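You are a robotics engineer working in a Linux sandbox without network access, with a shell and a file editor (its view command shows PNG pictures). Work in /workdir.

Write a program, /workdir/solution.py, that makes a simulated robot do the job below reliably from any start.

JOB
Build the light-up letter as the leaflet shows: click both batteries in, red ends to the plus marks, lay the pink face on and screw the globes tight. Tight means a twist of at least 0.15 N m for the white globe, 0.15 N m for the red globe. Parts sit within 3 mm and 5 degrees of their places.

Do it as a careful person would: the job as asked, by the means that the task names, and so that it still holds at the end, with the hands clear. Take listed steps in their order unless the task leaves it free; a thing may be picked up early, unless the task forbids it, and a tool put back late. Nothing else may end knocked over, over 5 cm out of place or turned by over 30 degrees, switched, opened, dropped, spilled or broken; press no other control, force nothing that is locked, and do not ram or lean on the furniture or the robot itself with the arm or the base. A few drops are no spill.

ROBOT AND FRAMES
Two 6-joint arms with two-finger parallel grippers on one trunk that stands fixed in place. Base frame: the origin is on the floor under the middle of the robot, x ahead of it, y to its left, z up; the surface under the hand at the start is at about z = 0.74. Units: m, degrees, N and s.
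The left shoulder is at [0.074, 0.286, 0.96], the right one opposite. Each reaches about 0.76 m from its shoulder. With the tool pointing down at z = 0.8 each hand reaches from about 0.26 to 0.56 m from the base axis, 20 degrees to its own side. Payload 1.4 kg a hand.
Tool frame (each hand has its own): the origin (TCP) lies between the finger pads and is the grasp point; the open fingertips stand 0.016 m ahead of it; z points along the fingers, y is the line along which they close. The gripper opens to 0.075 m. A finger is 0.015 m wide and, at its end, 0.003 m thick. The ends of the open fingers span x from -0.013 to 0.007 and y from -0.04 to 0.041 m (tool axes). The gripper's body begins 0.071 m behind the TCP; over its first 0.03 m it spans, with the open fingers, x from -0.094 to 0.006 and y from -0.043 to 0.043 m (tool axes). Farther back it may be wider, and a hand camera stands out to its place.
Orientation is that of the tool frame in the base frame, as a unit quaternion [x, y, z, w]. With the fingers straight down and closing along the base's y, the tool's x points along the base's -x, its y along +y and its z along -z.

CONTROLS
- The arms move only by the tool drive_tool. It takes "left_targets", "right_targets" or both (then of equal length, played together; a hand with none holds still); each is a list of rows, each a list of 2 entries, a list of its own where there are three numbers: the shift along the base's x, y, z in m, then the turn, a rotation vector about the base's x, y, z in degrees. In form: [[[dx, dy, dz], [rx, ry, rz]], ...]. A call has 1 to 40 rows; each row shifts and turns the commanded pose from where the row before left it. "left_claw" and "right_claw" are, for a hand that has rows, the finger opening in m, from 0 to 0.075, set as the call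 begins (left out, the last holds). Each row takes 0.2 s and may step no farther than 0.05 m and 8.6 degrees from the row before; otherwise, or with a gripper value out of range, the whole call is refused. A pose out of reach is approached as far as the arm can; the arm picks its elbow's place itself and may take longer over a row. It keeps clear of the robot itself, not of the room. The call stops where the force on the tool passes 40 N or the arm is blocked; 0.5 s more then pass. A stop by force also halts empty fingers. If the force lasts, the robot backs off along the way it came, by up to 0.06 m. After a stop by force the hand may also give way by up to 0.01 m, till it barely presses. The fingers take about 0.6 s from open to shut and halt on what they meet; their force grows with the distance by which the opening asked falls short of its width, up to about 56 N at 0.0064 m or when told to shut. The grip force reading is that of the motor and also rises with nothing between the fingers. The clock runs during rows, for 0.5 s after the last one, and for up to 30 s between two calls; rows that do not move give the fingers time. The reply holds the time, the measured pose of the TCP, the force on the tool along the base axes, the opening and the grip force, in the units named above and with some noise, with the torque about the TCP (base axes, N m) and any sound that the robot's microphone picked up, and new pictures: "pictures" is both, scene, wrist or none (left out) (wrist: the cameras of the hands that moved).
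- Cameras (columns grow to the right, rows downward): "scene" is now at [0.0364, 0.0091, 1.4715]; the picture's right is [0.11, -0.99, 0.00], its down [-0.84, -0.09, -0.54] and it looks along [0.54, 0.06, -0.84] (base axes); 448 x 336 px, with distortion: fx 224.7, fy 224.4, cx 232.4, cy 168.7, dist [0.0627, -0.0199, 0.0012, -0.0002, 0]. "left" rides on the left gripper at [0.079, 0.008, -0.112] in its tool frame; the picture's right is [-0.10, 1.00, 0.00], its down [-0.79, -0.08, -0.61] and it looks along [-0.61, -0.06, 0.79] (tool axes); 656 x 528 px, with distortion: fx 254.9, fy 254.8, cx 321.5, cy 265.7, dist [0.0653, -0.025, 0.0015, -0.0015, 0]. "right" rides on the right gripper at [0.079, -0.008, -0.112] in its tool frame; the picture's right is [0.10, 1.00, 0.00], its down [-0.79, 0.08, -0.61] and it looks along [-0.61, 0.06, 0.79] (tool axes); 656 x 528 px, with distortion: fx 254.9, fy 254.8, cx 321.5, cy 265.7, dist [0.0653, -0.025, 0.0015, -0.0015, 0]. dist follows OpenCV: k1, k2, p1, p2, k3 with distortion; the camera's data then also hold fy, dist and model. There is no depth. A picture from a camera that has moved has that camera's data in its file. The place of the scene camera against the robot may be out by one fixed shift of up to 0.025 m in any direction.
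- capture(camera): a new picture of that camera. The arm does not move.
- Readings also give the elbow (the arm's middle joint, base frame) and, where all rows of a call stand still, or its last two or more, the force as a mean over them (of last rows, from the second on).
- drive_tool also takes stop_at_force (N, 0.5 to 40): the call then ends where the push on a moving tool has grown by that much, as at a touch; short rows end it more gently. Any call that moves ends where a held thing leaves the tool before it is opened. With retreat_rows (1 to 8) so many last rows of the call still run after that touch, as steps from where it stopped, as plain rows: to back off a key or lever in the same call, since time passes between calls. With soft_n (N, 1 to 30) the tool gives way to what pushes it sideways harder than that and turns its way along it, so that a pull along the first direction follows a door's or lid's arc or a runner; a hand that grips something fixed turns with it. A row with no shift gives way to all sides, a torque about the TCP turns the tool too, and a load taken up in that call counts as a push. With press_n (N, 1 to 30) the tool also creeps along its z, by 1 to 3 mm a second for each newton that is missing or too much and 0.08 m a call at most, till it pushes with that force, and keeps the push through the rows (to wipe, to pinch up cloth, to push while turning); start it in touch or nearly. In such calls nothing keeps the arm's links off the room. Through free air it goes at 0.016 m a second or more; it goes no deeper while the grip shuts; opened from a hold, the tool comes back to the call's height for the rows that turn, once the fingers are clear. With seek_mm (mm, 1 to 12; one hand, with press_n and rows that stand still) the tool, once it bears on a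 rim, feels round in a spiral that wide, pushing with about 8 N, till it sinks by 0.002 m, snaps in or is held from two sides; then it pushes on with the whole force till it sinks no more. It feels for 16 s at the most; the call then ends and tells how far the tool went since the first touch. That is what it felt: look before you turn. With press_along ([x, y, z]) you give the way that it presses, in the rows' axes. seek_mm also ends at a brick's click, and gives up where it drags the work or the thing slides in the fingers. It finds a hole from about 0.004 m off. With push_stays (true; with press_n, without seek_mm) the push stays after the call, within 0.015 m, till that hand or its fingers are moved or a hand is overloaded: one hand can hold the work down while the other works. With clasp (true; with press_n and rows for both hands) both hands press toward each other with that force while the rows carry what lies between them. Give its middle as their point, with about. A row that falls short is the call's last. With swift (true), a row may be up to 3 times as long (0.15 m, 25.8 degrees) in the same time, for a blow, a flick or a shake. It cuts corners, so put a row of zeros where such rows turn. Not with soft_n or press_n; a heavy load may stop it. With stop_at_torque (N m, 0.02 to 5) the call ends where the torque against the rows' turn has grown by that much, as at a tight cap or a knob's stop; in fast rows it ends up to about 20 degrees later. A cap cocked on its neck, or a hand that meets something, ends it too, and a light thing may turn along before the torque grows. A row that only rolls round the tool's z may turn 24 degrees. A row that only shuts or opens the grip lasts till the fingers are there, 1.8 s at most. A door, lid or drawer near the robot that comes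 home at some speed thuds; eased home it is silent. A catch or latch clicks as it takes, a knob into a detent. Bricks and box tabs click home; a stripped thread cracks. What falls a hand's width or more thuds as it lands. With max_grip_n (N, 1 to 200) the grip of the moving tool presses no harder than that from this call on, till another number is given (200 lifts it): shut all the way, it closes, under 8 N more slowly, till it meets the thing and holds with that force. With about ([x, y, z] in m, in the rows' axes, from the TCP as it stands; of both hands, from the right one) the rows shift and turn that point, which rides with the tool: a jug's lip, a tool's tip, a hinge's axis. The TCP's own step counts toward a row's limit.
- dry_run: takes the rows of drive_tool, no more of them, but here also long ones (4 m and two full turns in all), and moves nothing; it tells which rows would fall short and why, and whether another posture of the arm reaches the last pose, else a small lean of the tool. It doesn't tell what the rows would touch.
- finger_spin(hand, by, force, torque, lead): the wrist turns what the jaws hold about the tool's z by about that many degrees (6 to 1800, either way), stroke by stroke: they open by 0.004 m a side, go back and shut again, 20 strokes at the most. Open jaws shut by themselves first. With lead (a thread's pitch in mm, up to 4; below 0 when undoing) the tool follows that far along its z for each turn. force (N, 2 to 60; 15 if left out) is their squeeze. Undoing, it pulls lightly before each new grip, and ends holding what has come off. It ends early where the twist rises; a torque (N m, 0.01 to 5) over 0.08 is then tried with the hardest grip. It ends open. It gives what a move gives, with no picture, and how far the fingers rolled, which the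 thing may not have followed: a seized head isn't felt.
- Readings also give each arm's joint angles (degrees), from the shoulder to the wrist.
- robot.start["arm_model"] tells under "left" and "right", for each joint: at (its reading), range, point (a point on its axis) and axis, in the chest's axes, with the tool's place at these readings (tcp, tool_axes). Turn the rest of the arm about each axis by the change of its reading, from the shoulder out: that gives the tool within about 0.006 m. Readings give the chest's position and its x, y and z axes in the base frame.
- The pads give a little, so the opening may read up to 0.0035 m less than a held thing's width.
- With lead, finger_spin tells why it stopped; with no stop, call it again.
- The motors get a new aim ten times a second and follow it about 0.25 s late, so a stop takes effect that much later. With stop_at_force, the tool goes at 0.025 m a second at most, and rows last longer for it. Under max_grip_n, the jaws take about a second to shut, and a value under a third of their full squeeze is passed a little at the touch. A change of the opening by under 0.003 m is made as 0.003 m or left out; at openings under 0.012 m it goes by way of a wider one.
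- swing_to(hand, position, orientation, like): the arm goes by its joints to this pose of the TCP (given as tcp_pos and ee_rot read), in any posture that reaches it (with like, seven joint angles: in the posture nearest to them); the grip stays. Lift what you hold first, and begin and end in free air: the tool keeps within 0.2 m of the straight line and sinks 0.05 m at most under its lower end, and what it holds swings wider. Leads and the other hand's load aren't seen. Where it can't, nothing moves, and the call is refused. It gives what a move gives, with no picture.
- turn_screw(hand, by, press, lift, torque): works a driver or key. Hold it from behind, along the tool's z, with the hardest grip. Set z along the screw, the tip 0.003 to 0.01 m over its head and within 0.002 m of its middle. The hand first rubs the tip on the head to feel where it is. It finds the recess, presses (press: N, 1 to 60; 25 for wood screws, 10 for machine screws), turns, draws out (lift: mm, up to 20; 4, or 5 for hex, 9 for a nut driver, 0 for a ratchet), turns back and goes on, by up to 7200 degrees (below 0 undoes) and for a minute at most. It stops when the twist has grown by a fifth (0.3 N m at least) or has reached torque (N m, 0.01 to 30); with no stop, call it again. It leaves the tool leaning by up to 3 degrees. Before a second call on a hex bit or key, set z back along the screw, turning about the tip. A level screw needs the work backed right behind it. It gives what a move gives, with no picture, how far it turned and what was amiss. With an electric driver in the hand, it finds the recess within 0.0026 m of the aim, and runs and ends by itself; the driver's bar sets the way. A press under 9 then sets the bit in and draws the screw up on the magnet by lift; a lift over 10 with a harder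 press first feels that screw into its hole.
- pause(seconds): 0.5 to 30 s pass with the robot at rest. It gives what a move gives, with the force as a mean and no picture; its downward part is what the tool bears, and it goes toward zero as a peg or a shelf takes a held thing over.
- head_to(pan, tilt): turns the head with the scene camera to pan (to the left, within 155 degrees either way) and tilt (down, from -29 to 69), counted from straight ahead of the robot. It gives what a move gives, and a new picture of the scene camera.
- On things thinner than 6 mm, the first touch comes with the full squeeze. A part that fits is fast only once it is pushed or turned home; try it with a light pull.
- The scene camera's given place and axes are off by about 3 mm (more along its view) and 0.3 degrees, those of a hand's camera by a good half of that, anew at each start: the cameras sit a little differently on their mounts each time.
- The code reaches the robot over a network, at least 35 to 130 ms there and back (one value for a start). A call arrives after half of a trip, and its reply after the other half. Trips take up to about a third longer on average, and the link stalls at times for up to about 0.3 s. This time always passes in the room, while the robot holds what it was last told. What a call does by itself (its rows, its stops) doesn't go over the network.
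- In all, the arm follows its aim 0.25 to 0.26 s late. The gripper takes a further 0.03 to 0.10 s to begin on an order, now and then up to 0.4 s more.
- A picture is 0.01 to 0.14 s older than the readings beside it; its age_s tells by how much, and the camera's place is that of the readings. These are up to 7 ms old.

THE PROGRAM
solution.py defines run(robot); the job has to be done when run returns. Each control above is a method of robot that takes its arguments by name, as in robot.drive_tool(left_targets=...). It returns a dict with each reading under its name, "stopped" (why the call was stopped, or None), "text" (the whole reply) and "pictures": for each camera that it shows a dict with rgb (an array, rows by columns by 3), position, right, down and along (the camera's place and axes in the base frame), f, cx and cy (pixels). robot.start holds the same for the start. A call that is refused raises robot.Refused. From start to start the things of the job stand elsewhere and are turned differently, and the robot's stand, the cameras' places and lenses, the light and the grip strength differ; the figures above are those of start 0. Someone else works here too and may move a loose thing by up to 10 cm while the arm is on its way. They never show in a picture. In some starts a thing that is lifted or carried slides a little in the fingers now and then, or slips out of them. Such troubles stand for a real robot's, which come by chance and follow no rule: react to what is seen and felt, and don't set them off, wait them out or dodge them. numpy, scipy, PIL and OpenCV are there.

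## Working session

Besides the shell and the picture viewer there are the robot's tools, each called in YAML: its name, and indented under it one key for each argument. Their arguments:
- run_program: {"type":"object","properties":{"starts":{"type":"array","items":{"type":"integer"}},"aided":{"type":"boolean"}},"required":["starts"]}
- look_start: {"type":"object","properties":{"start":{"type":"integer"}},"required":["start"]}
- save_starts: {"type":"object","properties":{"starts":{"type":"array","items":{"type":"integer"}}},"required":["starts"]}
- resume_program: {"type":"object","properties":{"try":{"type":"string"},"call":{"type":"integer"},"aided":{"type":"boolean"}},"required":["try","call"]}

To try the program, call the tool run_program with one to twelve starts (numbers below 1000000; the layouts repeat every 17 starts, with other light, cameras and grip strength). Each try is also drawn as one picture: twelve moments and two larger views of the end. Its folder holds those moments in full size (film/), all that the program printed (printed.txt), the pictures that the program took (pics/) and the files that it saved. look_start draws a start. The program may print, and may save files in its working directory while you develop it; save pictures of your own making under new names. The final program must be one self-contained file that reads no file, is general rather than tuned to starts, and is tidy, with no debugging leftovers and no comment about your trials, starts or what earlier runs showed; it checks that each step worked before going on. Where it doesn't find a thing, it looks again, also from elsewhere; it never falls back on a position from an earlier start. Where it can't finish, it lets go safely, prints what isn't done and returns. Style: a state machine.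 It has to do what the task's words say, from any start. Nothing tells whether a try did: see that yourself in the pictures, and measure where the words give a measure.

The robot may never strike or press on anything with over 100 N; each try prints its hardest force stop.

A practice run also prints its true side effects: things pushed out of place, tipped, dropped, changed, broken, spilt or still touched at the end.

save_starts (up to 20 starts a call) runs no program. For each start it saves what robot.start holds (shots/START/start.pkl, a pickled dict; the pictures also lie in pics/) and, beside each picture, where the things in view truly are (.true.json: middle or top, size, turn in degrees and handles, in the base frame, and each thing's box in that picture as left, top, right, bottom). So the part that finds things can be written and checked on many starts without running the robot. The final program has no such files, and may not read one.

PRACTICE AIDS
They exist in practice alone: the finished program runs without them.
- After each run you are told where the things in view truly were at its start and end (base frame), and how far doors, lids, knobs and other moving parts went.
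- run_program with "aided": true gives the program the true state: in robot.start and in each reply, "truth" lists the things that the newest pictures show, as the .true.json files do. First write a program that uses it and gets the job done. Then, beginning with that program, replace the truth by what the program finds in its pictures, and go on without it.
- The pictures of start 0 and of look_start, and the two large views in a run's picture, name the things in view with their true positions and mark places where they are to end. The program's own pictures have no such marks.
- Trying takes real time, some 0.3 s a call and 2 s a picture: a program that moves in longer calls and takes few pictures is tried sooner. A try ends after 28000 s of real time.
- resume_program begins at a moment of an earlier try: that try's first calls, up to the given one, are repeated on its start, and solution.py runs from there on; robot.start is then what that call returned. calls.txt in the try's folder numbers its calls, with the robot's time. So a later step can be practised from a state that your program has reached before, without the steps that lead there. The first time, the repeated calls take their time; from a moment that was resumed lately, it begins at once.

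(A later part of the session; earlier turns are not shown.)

View /workdir/runs/037_start133/film.png

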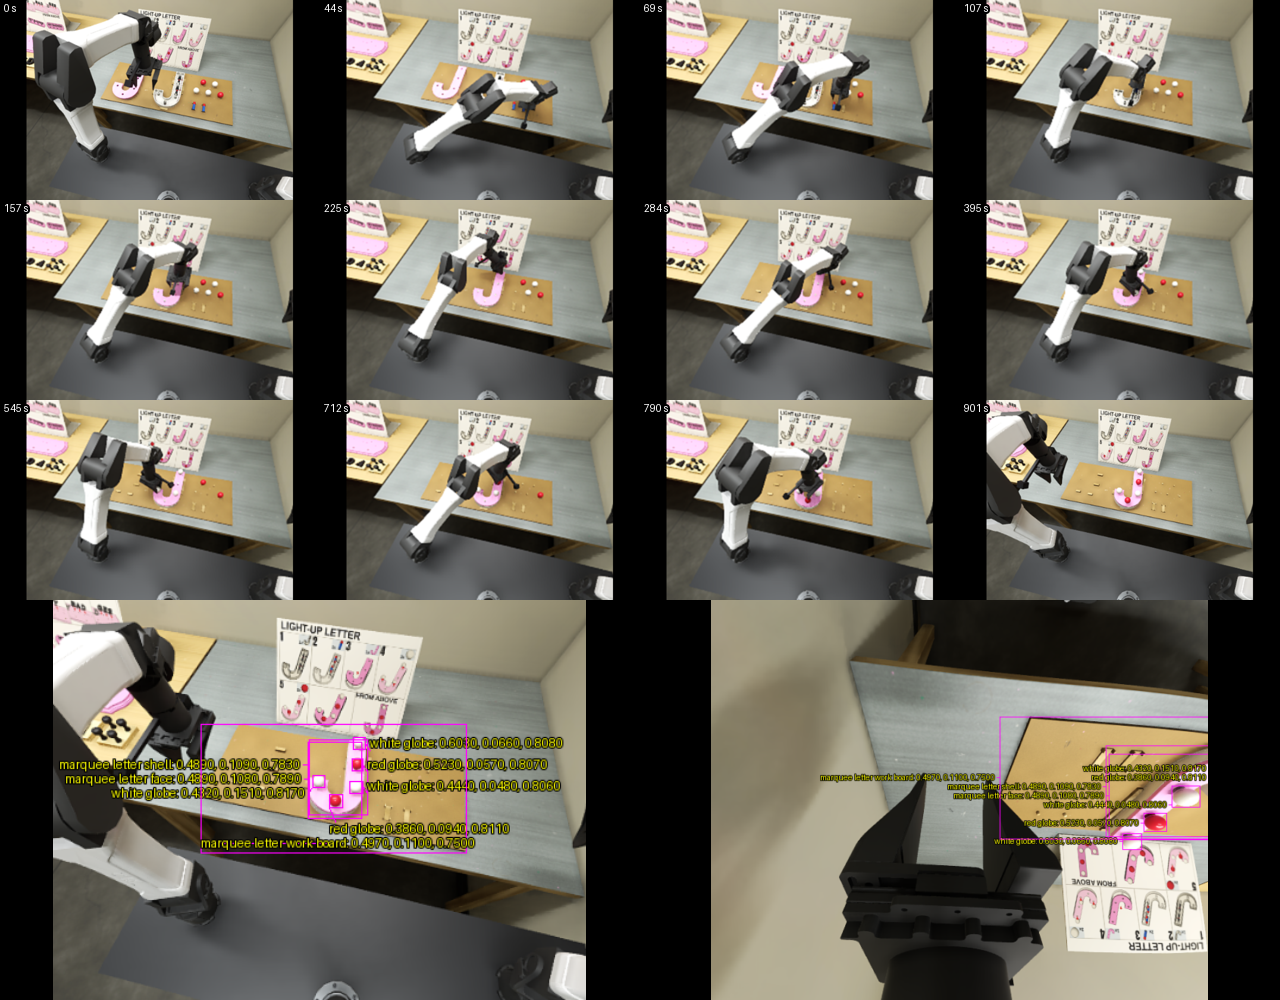

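```bash
cd /workdir; wc -l src/*.py; cat src/i_*.py
```

```text
  129 src/a_geometry.py
  146 src/b_models.py
  114 src/c_view.py
  153 src/d_arm.py
  129 src/e_search.py
  163 src/f_rig.py
  297 src/g_bench.py
  214 src/h_plan.py
  459 src/i_job.py
 1804 total


# ---------------------------------------------------------------- skills

# Views over the left half of the board, mirrored for the right: place, turn and lean of the hand.
SURVEY = (((-0.02, 0.16, 0.19), 0, 0), ((0.03, 0.03, 0.13), -40, 25), ((0.04, 0.05, 0.11), 25, 25))
TOUR = (((-0.04, 0.28, 0.17), 0, 0), ((0.06, 0.26, 0.15), -35, 10), ((0.06, 0.22, 0.15), 40, 10),
        ((-0.05, 0.08, 0.17), 0, 0), ((0.08, 0.06, 0.15), 0, 10), ((-0.02, 0.18, 0.17), 90, 0))


class Worker(Planner):
    """The moves that the states share."""

    def safe_height(self):
        return self.relief().heights.max() + 0.045

    def aloft(self, arm, pose, height=None):
        """The pose at the height for travel, drawn toward the shoulder as far as reach demands."""
        pose = raised(pose, max(0, (height or self.safe_height()) - pose[2, 3]))
        outward = arm.outward(pose[:3, 3])
        for axes in (pose[:3, :3], tool_axes(outward, max(lean_of(pose), 0))):
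            for back in np.arange(0, 0.15, 0.01):
                drawn = pose_of(pose[:3, 3] - rot(UP * outward) @ [back, 0, 0], axes)
                if arm.solve(drawn, margin=3 * DEG) is not None:
                    return drawn
        return pose

    def travel(self, arm, pose, width=None):
        """Goes up, over and to a stop above a pose."""
        if self.arm not in (None, arm):
            self.park(self.arm)
        self.arm = arm
        if arm.tool()[2, 3] < self.safe_height() - 0.01:
            self.move(arm, self.aloft(arm, arm.tool()), pace=0.015)
        self.move(arm, self.aloft(arm, pose), width=width)

    def park(self, arm):
        outside = 0.40 if arm.side == "left" else -0.40
        rest = inverse(arm.kit) @ pose_of([0.33, outside, 0.97], tool_axes(0, 10 * DEG))
        self.move(arm, self.aloft(arm, arm.tool(), 0.16), rest)

    def view_from(self, arm, place, turn, lean):
        """Looks at that hand's half of the board and notes what is there."""
        mirror = 1 if arm.side == "left" else -1
        place = np.array(place) * [1, mirror, 1]
        self.travel(arm, pose_of(place, tool_axes(arm.outward(place) + mirror * turn * DEG, lean * DEG)), 0.075)
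        self.look_round(arm)

    def look_round(self, arm):
        view = self.look(arm)
        if view.placed:
            self.scan(view)

    def confirm(self, arm, part):
        """Looks at a loose part, and strikes it off the list if it is not there."""
        if not self.refit(self.look(arm), part):
            self.parts.remove(part)
            raise Setback("the " + NAMES[part.kind] + " is no longer where it was")

    def holds(self, arm, kind):
        return abs(arm.width - WIDTHS[kind]) < 0.0035

    def watch_load(self, arm):
        """Makes sure that the part is still in the fingers, and finds how it sits there."""
        view = self.look(arm)
        if not self.holds(arm, arm.load.kind):
            raise Setback("the " + NAMES[arm.load.kind] + " has left the fingers")
        return self.refit_held(view, arm)

    def load_height(self, arm):
        return (arm.tool() @ arm.load.in_hand)[2, 3]

    def let_go(self, arm):
        part = arm.load
        self.relax(arm)
        part.pose = arm.tool() @ part.in_hand
        self.work_fingers(arm, PARTINGS[part.kind])
        part.in_hand = arm.load = None

    def poke(self, spot, force):
        """Presses a spot down with the shut fingertips, rubbing a little."""
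        arm, tool = self.poking(spot)
        self.travel(arm, tool, 0)
        self.look(arm)
        self.settle(arm, raised(tool, 0.008))
        self.press(arm, (tool, 0), *[(moved(tool, np.r_[along, 0, -0.002, 0, 0, 0]), force)
                                     for along in (0, 0.003, -0.003)])
        self.relax(arm)
        self.lift(arm, 0.03)
        self.work_fingers(arm, OPENINGS["cell"])

    def circle(self, arm, middle, lean, last):
        """The track that takes the fingers round a globe to a bearing."""
        first = self.bearing_at(arm, middle)
        bearings = np.linspace(first, last, int(abs(last - first) / (8.2 * DEG)) + 2)
        return self.solve_all(arm, [clasp(middle, bearing, lean) for bearing in bearings[1:]])

    @staticmethod
    def bearing_at(arm, middle):
        """The tool's bearing, counted without a jump on either side of the way outward."""
        outward = arm.outward(middle)
        return outward + wrap(bearing_of(arm.tool()) - outward)


# ---------------------------------------------------------------- the job

TIGHT = 0.22                # N m by which the twist has to grow; the task asks for 0.15
SCREW_GRIP = 26             # N; the pads slip long before a thread could strip
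THREAD_TURN = 1100 * DEG    # from a globe's first bite to its seat


class Job(Worker):
    """The state machine.  Each state is a method that returns the next state."""

    def __init__(self, robot):
        super().__init__(robot)
        self.plan = self.turning = None
        self.presses = 0                                      # on the part last brought

    def run(self):
        state = self.find_kit
        while state:
            try:
                state = state()
            except (Setback, self.robot.Refused) as setback:
                print("Setback:", setback)
                self.mishaps.append((self.arm, self.arm and self.arm.tool()))
                excess = len(self.mishaps) - PATIENCE
                state = self.recover if excess < 0 else self.give_up if excess < 3 else None
        self.report()

    def report(self):
        missing = ["%d x %s not built in" % (len(self.free_seats(kind)), NAMES[kind])
                   for kind in KINDS if self.free_seats(kind)]
        missing += ["a %s not tight" % NAMES[globe.kind] for globe in self.slack_globes()]
        print("Not done: " + ", ".join(missing) if missing else "Done.")

    def tool_for(self, along=0.0, up=0.0, tilt=0.0):
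        """Where the tool has to be to bring its load to the plan's goal, or thus far off it."""
        return self.plan.goal @ pose_of([along, 0, up], rot([0, -tilt, 0])) @ inverse(self.plan.part.in_hand)

    def built_in(self, part, seat):
        part.seat, part.pose = seat, self.seat_pose(part.kind, seat)
        if part.kind not in POST_COLOURS:
            self.mishaps.clear()

    def all_found(self, kind):
        return len(self.loose(kind)) >= len(self.free_seats(kind)) and (kind != "cell" or all(self.plus_ends))

    # -- states: finding things

    def find_kit(self):
        """Finds the board with the head camera; after a setback, with the arms aside and the head turned."""
        pictures = [self.robot.start["pictures"]["scene"]]
        if self.mishaps:
            for arm in self.arms.values():
                self.park(arm)
            pictures = [self.take(self.robot.head_to(pan=pan, tilt=55))["pictures"]["scene"] for pan in (-25, 25, 0)]
        results = [seek_kit(View(picture), TABLE_HEIGHT + BOARD_THICK, WORKPLACE, np.arange(-40, 41, 4) * DEG)
                   for picture in pictures]
        found = best_poses(max(results, key=lambda result: result[0].max()), 0.3)
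        if not found:
            raise Setback("the kit was not found")
        for arm in self.arms.values():
            if not arm.placed:
                arm.state[:4] = np.r_[found[0][:3, 3], heading(found[0])]
        return self.survey

    def survey(self):
        """Looks the kit over with each hand, which also teaches the arm where it truly is."""
        self.park(self.arms["right"])
        for arm in self.arms.values():
            for viewpoint in SURVEY:
                self.view_from(arm, *viewpoint)
            if not arm.placed:
                raise Setback("the kit is not where it seemed to be")
        return self.choose

    def choose(self):
        """Takes up the next step of the leaflet."""
        if self.slack_globes():
            return self.reach_globe
        if self.due() is None:
            return self.finish
        if not self.all_found(self.due()):
            return self.search
        if self.due() == "face" and self.on_posts(self.loose("face")[0]):
            return self.check_face
        return self.make_plan

    def search(self):
        """Looks the bench over until all that the next step needs has been seen."""
        kind = self.due()
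        for arm in sorted(self.arms.values(), key=lambda arm: arm is not self.arm):
            for viewpoint in TOUR:
                self.view_from(arm, *viewpoint)
                if self.all_found(kind):
                    return self.choose
        if self.loose(kind) and all(self.plus_ends):
            return self.make_plan
        self.mishaps += [(None, None)] * (PATIENCE // 2)      # a search in vain weighs more
        raise Setback("a " + NAMES[kind] + " or its place was not found")

    # -- states: fetching

    def make_plan(self):
        self.plan, self.presses = self.next_plan(self.due()), 0
        return self.approach

    def approach(self):
        """Goes above the part and makes sure that it still lies as planned for."""
        arm, part = self.plan.arm, self.plan.part
        planned = part.pose
        self.travel(arm, part.pose @ self.plan.grip, self.plan.opening)
        self.look_round(arm)
        if part not in self.parts or np.linalg.norm(gap(planned, part.pose)[:3]) > 0.008:
            raise Setback("the " + NAMES[part.kind] + " is no longer where it was")
        return self.pick

    def pick(self):
        """Lines the fingers up by sight, goes down, shuts them and lifts."""
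        arm, part = self.plan.arm, self.plan.part
        for _ in range(3):
            self.settle(arm, raised(part.pose @ self.plan.grip, HOVERS[part.kind]), within=0.0015, tries=3)
            self.confirm(arm, part)
            if np.linalg.norm(gap(arm.tool(), part.pose @ self.plan.grip)[:2]) < 0.0025:
                break
        self.descend(arm, part.pose @ self.plan.grip)
        self.work_fingers(arm, 0)
        if not self.holds(arm, part.kind):
            raise Setback("the fingers did not close on the " + NAMES[part.kind])
        part.take_up(arm)
        if self.lift(arm, 0.018) > 0.011:
            self.let_go(arm)
            raise Setback("the " + NAMES[part.kind] + " does not come up")
        return self.carry

    def carry(self):
        """Brings the part over its goal and lines it up."""
        arm, part = self.plan.arm, self.plan.part
        ready = {"cell": (0.003, 0.024, CELL_TILT), "face": (0, 0.032)}.get(part.kind, (0, 0.015))
        self.travel(arm, self.tool_for(*ready))
        self.watch_load(arm)
        for _ in range(3):
            self.settle(arm, self.tool_for(*ready), tries=3)
            seen = self.watch_load(arm)
            if seen and np.linalg.norm(gap(arm.tool(), self.tool_for(*ready))[:2]) < 0.0017:
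                break
        if self.plan.seat is None:
            return self.set_down
        if not seen:
            raise Setback("the " + NAMES[part.kind] + " does not sit in the fingers as it should")
        return {"cell": self.click_in, "face": self.lay_on}.get(part.kind, self.start_thread)

    def set_down(self):
        """Leaves the part at its goal, to be taken afresh."""
        arm = self.plan.arm
        self.press(arm, (self.tool_for(), 0), (self.tool_for(), 2))
        self.let_go(arm)
        self.lift(arm, 0.035)
        return self.choose

    # -- states: batteries

    def click_in(self):
        """Blue end first: down onto the clips, back against the end wall, level, and press."""
        arm = self.plan.arm
        self.sounds = ""
        landing = self.tool_for(0.003, 0.009, CELL_TILT)
        self.press(arm, (landing, 0), (landing, 2.5), (self.tool_for(-0.0025, 0.009, CELL_TILT), 2.5),
                   (self.tool_for(-0.0015, 0.004), 3), (self.tool_for(-0.0005, 0.002), 11))
        if "snap" not in self.sounds:
            self.press(arm, *[(self.tool_for(along, 0.002), 15) for along in (0, 0.003, -0.003, 0)])
        self.let_go(arm)
        self.lift(arm, 0.028)
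        return self.check_battery

    def check_battery(self):
        """The battery has to lie low in its holder, having snapped in or borne three presses."""
        cell, snapped = self.plan.part, "snap" in self.sounds
        seen = self.refit(self.look(self.arm), cell)
        near = seen and np.abs(gap(self.plan.goal, cell.pose)[:2]).max() < 0.006
        low = near and cell.pose[2, 3] < CELL_SEAT + 0.002
        if (snapped and not seen) or (low and (snapped or self.presses >= 3)):
            self.built_in(cell, self.plan.seat)
            return self.choose
        if near and self.presses < 3:
            return self.press_battery
        raise Setback("the battery did not click in")

    def press_battery(self):
        """Presses the battery home, toward its higher end."""
        pose = self.plan.part.pose
        self.presses += 1
        self.poke(apply(pose, [np.clip(0.15 * pose[2, 0], -0.012, 0.012), 0, CELL_RADIUS]), 14)
        return self.check_battery

    # -- states: the face

    def lay_on(self):
        """Lowers the face over the posts until it, or the fingertips under it, meet the rim."""
        arm = self.plan.arm
        self.press(arm, (self.tool_for(up=0.002), 0), (self.tool_for(up=0.002), 4))
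        if self.load_height(arm) > THREAD_TOP - 0.006:
            raise Setback("the face did not go over the posts")
        self.let_go(arm)
        self.lift(arm, 0.035)
        return self.check_face

    @staticmethod
    def on_posts(face):
        """Near its place and lower than the threads' tops, the face can only have the posts through it."""
        holes = apply(face.pose, np.c_[POSTS, np.zeros(len(POSTS))])
        return np.abs(holes[:, :2] - POSTS).max() < 0.008 and holes[:, 2].mean() < THREAD_TOP - 0.004

    def check_face(self):
        """The face has to lie on the rim all round."""
        face = self.loose("face")[0]
        self.confirm(self.arm, face)
        proud = apply(face.pose, FACE_SPOTS)[:, 2].max() - FACE_THICK - FACE_SEAT
        if not self.on_posts(face) or (proud > 0.004 and self.presses >= 3):
            raise Setback("the face does not lie on the rim")
        if proud > 0.0028 and self.presses < 3:
            return self.press_face
        self.built_in(face, 0)
        return self.choose

    def press_face(self):
        """Presses the face down where it hangs highest on the posts."""
        spots = apply(self.loose("face")[0].pose, FACE_SPOTS)
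        self.presses += 1
        self.poke(spots[spots[:, 2].argmax()], 8)
        self.view_from(self.arm, *SURVEY[1])
        return self.choose

    # -- states: globes

    def start_thread(self):
        """Sets the globe on its post and gives it a first turn under a light push."""
        arm, globe, middle = self.plan.arm, self.plan.part, self.plan.goal[:3, 3]
        tool = self.tool_for()
        self.press(arm, (tool, 0), (tool, 4))
        if self.load_height(arm) > GLOBE_START + 0.004:       # on the lamp's tip: feel round for the way down
            self.press(arm, *[(moved(tool, np.r_[rot(UP * angle) @ [0.004, 0, 0], 0, 0, 0]), 3)
                              for angle in np.arange(0, 361, 45) * DEG], (tool, 4))
        self.watch_load(arm)
        if np.abs(gap(arm.tool() @ globe.in_hand, self.plan.goal)[:3]).max() > 0.004:
            raise Setback("the globe did not meet the thread")
        tool = self.tool_for()
        low, _ = sweep(arm, tool, middle, self.relief(), 70 * DEG)
        turns = np.arange(0, max(wrap(bearing_of(tool) - low), DEG), 4.5 * DEG)
        globe.seat = self.plan.seat
        self.press(arm, *[(spun(tool, middle, -turn), 5) for turn in turns])
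        self.let_go(arm)
        self.built_in(globe, globe.seat)
        globe.turned = turns[-1]
        return self.reach_globe

    def reach_globe(self):
        """Chooses how to turn a globe that sits on its post, and puts the open fingers round it."""
        globe = self.slack_globes()[0]
        middle = globe.pose[:3, 3]
        arm, lean, _, _ = self.turning = self.screwing(globe)
        if np.linalg.norm(arm.tool()[:3, 3] - middle) > 0.012:
            tool = clasp(middle, arm.outward(middle), lean)
            self.travel(arm, tool, PARTINGS[globe.kind])
            self.look(arm)
            self.settle(arm, raised(tool, HOVERS[globe.kind]), within=0.0015, tries=3)
            if not self.look(arm).placed:
                raise Setback("the letter is not where it was")
            self.descend(arm, tool)
        return self.screw

    def screw(self):
        """Turns the globe clockwise, stroke by stroke, until it resists twice running."""
        globe, (arm, lean, low, high) = self.slack_globes()[0], self.turning
        resisted, first, squeeze = 0, globe.turned, SCREW_GRIP + 6 * min(globe.attempts, 2)
        globe.attempts += 1
        while resisted < 2:
            if globe.turned - first > 1.5 * THREAD_TURN:
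                raise Setback("the globe does not get tight")
            sunk = min(globe.turned / THREAD_TURN, 1) * (GLOBE_START - GLOBE_SEAT)
            middle = np.r_[POSTS[globe.seat], GLOBE_START - sunk]
            globe.pose = pose_of(middle)
            begin = np.clip(self.bearing_at(arm, middle) + 50 * DEG, min(low + 50 * DEG, high), high) if resisted else high
            self.drive(arm, self.circle(arm, middle, lean, begin))
            self.work_fingers(arm, 0, squeeze)
            if arm.width < GLOBE_RADIUS:
                self.parts.remove(globe)
                raise Setback("the globe is not on its post")
            if not self.holds(arm, globe.kind) or np.linalg.norm(gap(arm.tool(), globe.pose)[:2]) > 0.008:
                raise Setback("the fingers have lost the globe")
            push = 3 if globe.turned - first < 90 * DEG else 0
            track = [arm.bearing_down(joints, push) for joints in self.circle(arm, middle, lean, low)]
            stop = self.play(arm, track, stop_at_torque=TIGHT)
            globe.turned += begin - self.bearing_at(arm, middle)
            if stop and "torque" not in stop:
                raise Setback("the arm was stopped: " + stop)
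            resisted = resisted + 1 if stop else 0
            self.work_fingers(arm, PARTINGS[globe.kind])
        self.drive(arm, self.circle(arm, middle, lean, arm.outward(middle)))
        self.lift(arm, 0.03)
        return self.check_globe

    def check_globe(self):
        """A globe that resists has to be down on its seat."""
        globe = self.slack_globes()[0]
        height = self.globe_height(self.look(self.arm), globe)
        if globe.turned < 0.75 * THREAD_TURN if height is None else height > GLOBE_SEAT + 0.003:
            raise Setback("the globe resists before it is down")
        globe.tight = True
        self.mishaps.clear()
        return self.choose

    # -- states: ending and trouble

    def back_off(self, arm):
        """Goes up to the height for travel, keeping hold only of a part that is still free."""
        if arm.load and arm.load.seat is not None:
            self.let_go(arm)
        elif arm.load and not self.holds(arm, arm.load.kind):
            self.parts.remove(arm.load)
            arm.load = None
        if not arm.load:
            self.work_fingers(arm, min(arm.width + 0.012, 0.075))
        self.lift(arm, np.clip(self.safe_height() - arm.tool()[2, 3], 0, 0.04))
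        self.move(arm, self.aloft(arm, arm.tool()), pace=0.015)

    def recover(self):
        """Backs off after a setback.  A part still held is tried once more, and the next time put back."""
        if not all(arm.placed for arm in self.arms.values()):
            return self.find_kit
        self.back_off(self.arm)
        if not self.arm.load:
            self.look_round(self.arm)
            return self.choose
        if self.plan.failed:
            self.plan.goal, self.plan.seat = self.plan.part.pose, None
        self.plan.failed = True
        return self.carry

    def give_up(self):
        """Lowers what is held until it rests on something, lets go and clears the hands."""
        arm = self.arm
        if arm and arm.load and self.holds(arm, arm.load.kind):
            self.feel_down(arm)
            self.let_go(arm)
        if arm:
            self.back_off(arm)
        return self.finish

    def finish(self):
        if self.arm:
            self.park(self.arm)
        return None


def run(robot):
    Job(robot).run()
```

```bash
cd /workdir; cat src/d_*.py src/f_*.py
```

```text
# ---------------------------------------------------------------- arms

JOINTS = [0, 1, 3, 4, 5, 6]                                   # the third reading is a dummy
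FRICTION = np.array([0.28, 0.52, 0.52, 0.50, 0.20, 0.30]) * DEG    # a moving joint's lag
PLAY = np.array([0.12, 0.06, 0.06, 0.12, 0.20, 0.20]) * DEG
STIFFNESS = np.array([80.0, 80.0, 80.0, 10.0, 10.0, 10.0])         # N m for each radian of lag
LINK_MASSES = np.array([0, 1.0, 1.0, 0.4, 0.3, 0.8])
GIVE = np.array([0, 0.08, 0.08, 0.28, 0.30, 0.05]) * DEG      # of the gears, for each N m
LEAST_ELBOW = 20 * DEG                                        # the readings are no good on a straight arm


class Arm:
    """Kinematics of one arm, and a Kalman filter for what its readings miss.

    The state is the kit's place and heading, the joints' zero errors, their
    give under gravity and their play of the moment.
    """

    def __init__(self, start, side):
        model, chest = start["arm_model"][side], np.array(start["chest position"])
        self.side = side
        self.zero = np.array(model["at"])[JOINTS] * DEG
        self.limits = np.array(model["range"], float)[JOINTS] * DEG
        self.limits[2, 0] = LEAST_ELBOW
        self.pivots = np.array(model["point"])[JOINTS] + chest
        self.axes = unit(np.array(model["axis"], float)[JOINTS])
        axes = Rotation.from_matrix(np.transpose(model["tool_axes"])).as_matrix()
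        self.rest = pose_of(model["tcp"] + chest, axes)
        self.state = np.r_[np.zeros(10), GIVE, np.zeros(6)]
        self.covariance = np.diag(np.r_[0.03, 0.03, 0.006, 3 * DEG, np.array([1, 1, 1, 2, 2, 3]) * DEG,
                                        0.6 * GIVE + 1e-6, PLAY] ** 2)
        self.joints = self.zero
        self.read(start)
        self.aim = self.chain(self.joints)[0]                 # the pose last commanded
        self.push = 0                                         # the downward force last commanded
        self.mount = inverse(self.chain(self.joints)[0]) @ View(start["pictures"][side]).pose
        self.load, self.placed = None, False                  # what it holds; whether it has seen the kit

    def chain(self, joints):
        """The tool's pose in the base frame, its Jacobian and the joints' places."""
        turn, shift, pivots, axes = np.eye(3), np.zeros(3), [], []
        for pivot, axis, angle in zip(self.pivots, self.axes, joints - self.zero):
            pivots.append(turn @ pivot + shift)
            axes.append(turn @ axis)
            step = rot(axes[-1] * angle)
            turn, shift = step @ turn, step @ (shift - pivots[-1]) + pivots[-1]
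        pose, pivots, axes = pose_of(shift, turn) @ self.rest, np.array(pivots), np.array(axes)
        return pose, np.vstack([np.cross(axes, pose[:3, 3] - pivots).T, axes.T]), pivots

    def read(self, reply):
        """Takes in a reply; the finer reading of the TCP sharpens the joints' readings."""
        joints = np.array(reply[self.side + "_joint angles"])[JOINTS] * DEG
        pose, jacobian, _ = self.chain(joints)
        slope = jacobian[:3] / 1e-4
        miss = (reply[self.side + "_tcp_pos"] - pose[:3, 3]) / 1e-4
        joints = joints + np.linalg.solve(slope.T @ slope + np.eye(6) / 5e-4 ** 2, slope.T @ miss)
        keep = np.r_[np.ones(16), np.exp(-np.abs(joints - self.joints) / (4 * DEG))]
        self.state = self.state * keep
        self.covariance = self.covariance * np.outer(keep, keep)
        self.covariance[16:, 16:] += np.diag((1 - keep[16:] ** 2) * PLAY ** 2)
        self.joints, self.width = joints, reply[self.side + "_width"]
        self.grip = reply[self.side + "_gripper_force"]
        self.force = np.array(reply.get(self.side + "_mean force", reply[self.side + "_wrist_force"]))
        self.moment = np.array(reply[self.side + "_moment"])

    def weight(self, joints):
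        """The torque of gravity on each joint."""
        pose, jacobian, pivots = self.chain(joints)
        middles = (pivots + np.vstack([pivots[1:], pose[:3, 3]])) / 2
        mass = np.cumsum(LINK_MASSES[::-1])[::-1]
        moment = np.cumsum((LINK_MASSES[:, None] * middles)[::-1], 0)[::-1] - mass[:, None] * pivots
        return (np.cross(moment, -9.81 * UP) * jacobian[3:].T).sum(1)

    def error(self, joints):
        return self.state[4:10] + self.state[10:16] * self.weight(joints) + self.state[16:]

    @property
    def kit(self):
        return pose_of(self.state[:3], rot(UP * self.state[3]))

    def tool(self, joints=None):
        """Where the tool truly is, in the kit frame."""
        joints = self.joints if joints is None else joints
        return inverse(self.kit) @ self.chain(joints + self.error(joints))[0]

    def solve(self, target, seed=None, margin=1.5 * DEG):
        """The readings at which the tool truly has this pose, or None if out of reach."""
        goal, scale = self.kit @ target, np.array([1, 1, 1, 0.3, 0.3, 0.3])
        if seed is None:
            azimuth, mirror = heading_of(goal[:2, 3] - self.pivots[0, :2]), self.axes[0, 2]
            roll = np.clip(mirror * wrap(azimuth - bearing_of(goal)), *self.limits[5])
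            seed = [mirror * azimuth, 40 * DEG, 80 * DEG, 60 * DEG - lean_of(goal), 90 * DEG, roll]
        joints, last = np.array(seed), np.inf
        for _ in range(30):
            pose, jacobian, _ = self.chain(joints)
            miss, slope = gap(pose, goal) * scale, jacobian * scale[:, None]
            if np.linalg.norm(miss) < 2e-5:
                joints = joints - self.error(joints)
                inside = np.minimum(joints - self.limits[:, 0], self.limits[:, 1] - joints)
                return joints if inside.min() > margin and self.clears_trunk(joints) else None
            if np.linalg.norm(miss) > 0.97 * last:
                return None
            last = np.linalg.norm(miss)
            step = np.linalg.solve(slope.T @ slope + 1e-5 * np.eye(6), slope.T @ miss)
            joints = joints + step * min(1, 0.4 / np.abs(step).max())
            joints = np.clip(joints, self.limits[:, 0], self.limits[:, 1])
        return None

    def clears_trunk(self, joints):
        """Whether fingers, camera and the gripper's back keep ahead of or above the arms' base plate."""
        eye = self.mount[:3, 3]
        points = apply(self.chain(joints)[0], [(0, 0, 0), eye, eye, (-0.094, -0.043, -0.071), (-0.094, 0.043, -0.071)])
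        ahead, above = points[:, 0] > [0.228, 0.2, 0.155, 0.2, 0.2], points[:, 2] > [0.9, 0.88, 0.98, 0.98, 0.98]
        return (ahead | above).all()

    def outward(self, place):
        """The bearing from the shoulder to a place in the kit frame."""
        return heading_of(place[:2] - apply(inverse(self.kit), self.pivots[0])[:2])

    def bearing_down(self, joints, force):
        """The command under which the tool, held at these joints, presses straight down."""
        return joints - force * self.chain(joints)[1][2] / STIFFNESS

    def camera_slope(self):
        """How the camera's pose in the kit frame depends on the state."""
        pose, jacobian, _ = self.chain(self.joints + self.error(self.joints))
        eye, back = apply(pose, self.mount[:3, 3]), self.kit[:3, :3].T
        shift = jacobian[:3] + np.cross(jacobian[3:].T, eye - pose[:3, 3]).T
        by_joint = np.vstack([back @ shift, back @ jacobian[3:]])
        by_kit = np.zeros((6, 4))
        by_kit[:3, :3] = -back
        by_kit[:, 3] = -np.r_[np.cross(UP, apply(inverse(self.kit), eye)), UP]
        return np.c_[by_kit, by_joint, by_joint * self.weight(self.joints), by_joint]

    def camera_doubt(self):
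        slope = self.camera_slope()
        return slope @ self.covariance @ slope.T + np.diag([2e-4] * 3 + [5e-4] * 3) ** 2

    def loosen(self, shift, turn):
        """Allows that the kit has moved by about so much."""
        self.covariance = self.covariance + np.diag(np.r_[shift, shift, shift / 2, turn, np.zeros(18)] ** 2)

    def learn(self, camera, information):
        """Takes in the camera pose that a fit reached from this arm's own estimate."""
        slope, doubt = self.camera_slope(), self.camera_doubt()
        gain = self.covariance @ slope.T @ np.linalg.inv(doubt)
        for _ in range(2):
            self.state = self.state + gain @ gap(self.tool() @ self.mount, camera)
        self.covariance = self.covariance - gain @ (doubt - np.linalg.inv(information)) @ gain.T
        droop = max(self.state[7], 0)                         # a drooping wrist uses up the elbow's reach
        self.limits[2, 0] = 2 * np.arccos(np.cos(LEAST_ELBOW / 2) - droop / 2)


# ---------------------------------------------------------------- moving

ROW_TURN = 8.5 * DEG
PATIENCE = 8                # setbacks borne in one step of the job


class Setback(Exception):
    """A step did not work out."""


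class Rig:
    """The robot, driven in joint space through its Cartesian rows."""

    def __init__(self, robot):
        self.robot, self.reply = robot, robot.start
        self.arms = {side: Arm(robot.start, side) for side in ("left", "right")}
        self.sounds = ""

    def take(self, reply):
        self.reply = reply
        self.sounds += "".join(text for text in reply["text"].splitlines() if text.startswith("heard"))
        for arm in self.arms.values():
            arm.read(reply)
        return reply

    def play(self, arm, track=(), width=None, **options):
        """Commands these joint angles, one to a row.  Gives the reason of a stop, if any."""
        rows = []
        for joints in track:
            goal = arm.chain(joints)[0]
            way = gap(arm.aim, goal)
            for left in range(int(max(np.linalg.norm(way[:3]) / 0.045, np.linalg.norm(way[3:]) / ROW_TURN)), -1, -1):
                step = gap(arm.aim, goal) / (left + 1)
                shift, turn = np.round(step[:3], 4), np.round(step[3:] / DEG, 2)    # as the robot rounds them
                rows.append([shift.tolist(), turn.tolist()])
                arm.aim = moved(arm.aim, np.r_[shift, turn * DEG])
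        rows = rows or [[[0, 0, 0], [0, 0, 0]]]
        if width is not None:
            options[arm.side + "_claw"] = float(width)
        for begin in range(0, len(rows), 40):
            options[arm.side + "_targets"] = rows[begin:begin + 40]
            reply = self.take(self.robot.drive_tool(**options))
            if reply["stopped"] or "out of reach" in reply["text"]:
                arm.aim = arm.chain(arm.joints)[0]
                return reply["stopped"] or "out of reach"
        return None

    @staticmethod
    def track(arm, targets, pace=0.03):
        """The joint angles along straight lines from where the arm is through these poses."""
        joints, pose, track = arm.joints, arm.tool(), []
        for target in targets:
            step = gap(pose, target)
            count = int(max(np.linalg.norm(step[:3]) / pace, np.linalg.norm(step[3:]) / (8.2 * DEG))) + 1
            for k in range(1, count + 1):
                solved = arm.solve(moved(pose, step * k / count), joints)
                if solved is not None:
                    joints = solved
                    track.append(joints)
                elif k == count:
                    raise Setback("a pose is out of reach")
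            pose = target
        return track

    @staticmethod
    def solve_all(arm, poses):
        """The joint angles for each of a row of poses that lie close together."""
        track = [arm.joints]
        for pose in poses:
            track.append(arm.solve(pose, track[-1]))
            if track[-1] is None:
                raise Setback("a pose is out of reach")
        return track[1:]

    def drive(self, arm, track, width=None, **options):
        arm.push = 0
        stop = self.play(arm, track, width, **options)
        if stop:
            raise Setback("the arm was stopped: " + str(stop))

    def move(self, arm, *targets, width=None, pace=0.03):
        self.drive(arm, self.track(arm, targets, pace), width)

    def work_fingers(self, arm, width, force=200):
        self.play(arm, width=width, max_grip_n=force)

    @staticmethod
    def wiggle(joints, size=1.0, count=8):
        """A dying swing of every joint, which leaves it in the middle of its friction."""
        sway = FRICTION * np.array([2.6, 1.9, -1.9, 1.9, 3.0, 3.0]) * size
        return [joints + sway * (-1) ** k * (1 - k / count) for k in range(count + 1)]

    def settle(self, arm, *targets, within=0.001, tries=5, pace=0.02):
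        """Moves through free air to a pose, and closely as seen from above.

        Where the tool comes to rest tells where the robot's aim truly is.
        """
        track = self.track(arm, targets, pace)
        goal = track[-1]
        for attempt in range(tries):
            self.drive(arm, track + self.wiggle(goal, (-1) ** attempt))
            rest = gap(arm.aim, arm.chain(arm.joints)[0])
            if np.linalg.norm(rest[:3]) > 0.02:
                raise Setback("the hand has met something")
            arm.aim = moved(arm.aim, rest * max(0.5 - 0.1 * attempt, 0.3))
            miss = gap(arm.tool(), targets[-1])[:3] * [1, 1, 0.4]
            if np.linalg.norm(miss) < within:
                break
            track = []

    @staticmethod
    def lead(arm, track):
        """A short track, with those joints that have far to go led against their friction."""
        way = np.clip((track[-1] - arm.joints) / (2 * FRICTION), -1, 1)
        return [joints + 0.6 * way * FRICTION for joints in track]

    def descend(self, arm, target):
        """Goes down from a settled pose in two legs; the second makes up for what the first has missed."""
        track = self.lead(arm, self.track(arm, [raised(target, 0.003)], 0.005))
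        self.drive(arm, track + track[-1:] * 4)
        if gap(target, arm.tool())[2] > 0.012:
            raise Setback("the fingers have met something on their way down")
        self.drive(arm, [track[-1] + self.solve_all(arm, [target])[0] - arm.joints])

    def lift(self, arm, height):
        """Goes straight up by this much, or as far as the arm reaches.  Tells how far it trails."""
        for rise in np.arange(height, 0, -0.004):
            target = raised(arm.tool(), rise)
            if arm.solve(target, arm.joints) is not None:
                self.drive(arm, self.lead(arm, self.track(arm, [target], 0.005)))
                return gap(arm.tool(), target)[2]
        return 0

    def press(self, arm, *steps):
        """Goes through (pose, force) steps, bearing down harder or less as it goes."""
        pose, force, poses, forces = arm.tool(), arm.push, [], []
        for target, push in steps:
            step = gap(pose, target)
            count = int(max(np.linalg.norm(step[:3]) / 0.004, np.linalg.norm(step[3:]) / (5 * DEG),
                            abs(push - force) / 2.5)) + 1
            for share in np.arange(1, count + 1) / count:
                poses.append(moved(pose, step * share))
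                forces.append(force + (push - force) * share)
            pose, force = target, push
        self.drive(arm, list(map(arm.bearing_down, self.solve_all(arm, poses), forces)))
        arm.push = force

    def feel_down(self, arm):
        """Sinks until the tool or its load rests on something."""
        track = [arm.joints]
        for drop in np.arange(0.004, arm.tool()[2, 3], 0.004):
            joints = arm.solve(raised(arm.tool(), -drop), track[-1])
            track += [] if joints is None else [joints]
        for joints in track[1:]:
            self.drive(arm, [joints])
            if gap(arm.tool(joints), arm.tool())[2] > 0.010:
                break

    def relax(self, arm):
        """Takes the load off whatever the tool is bearing on."""
        self.drive(arm, [arm.joints] * 2)
```

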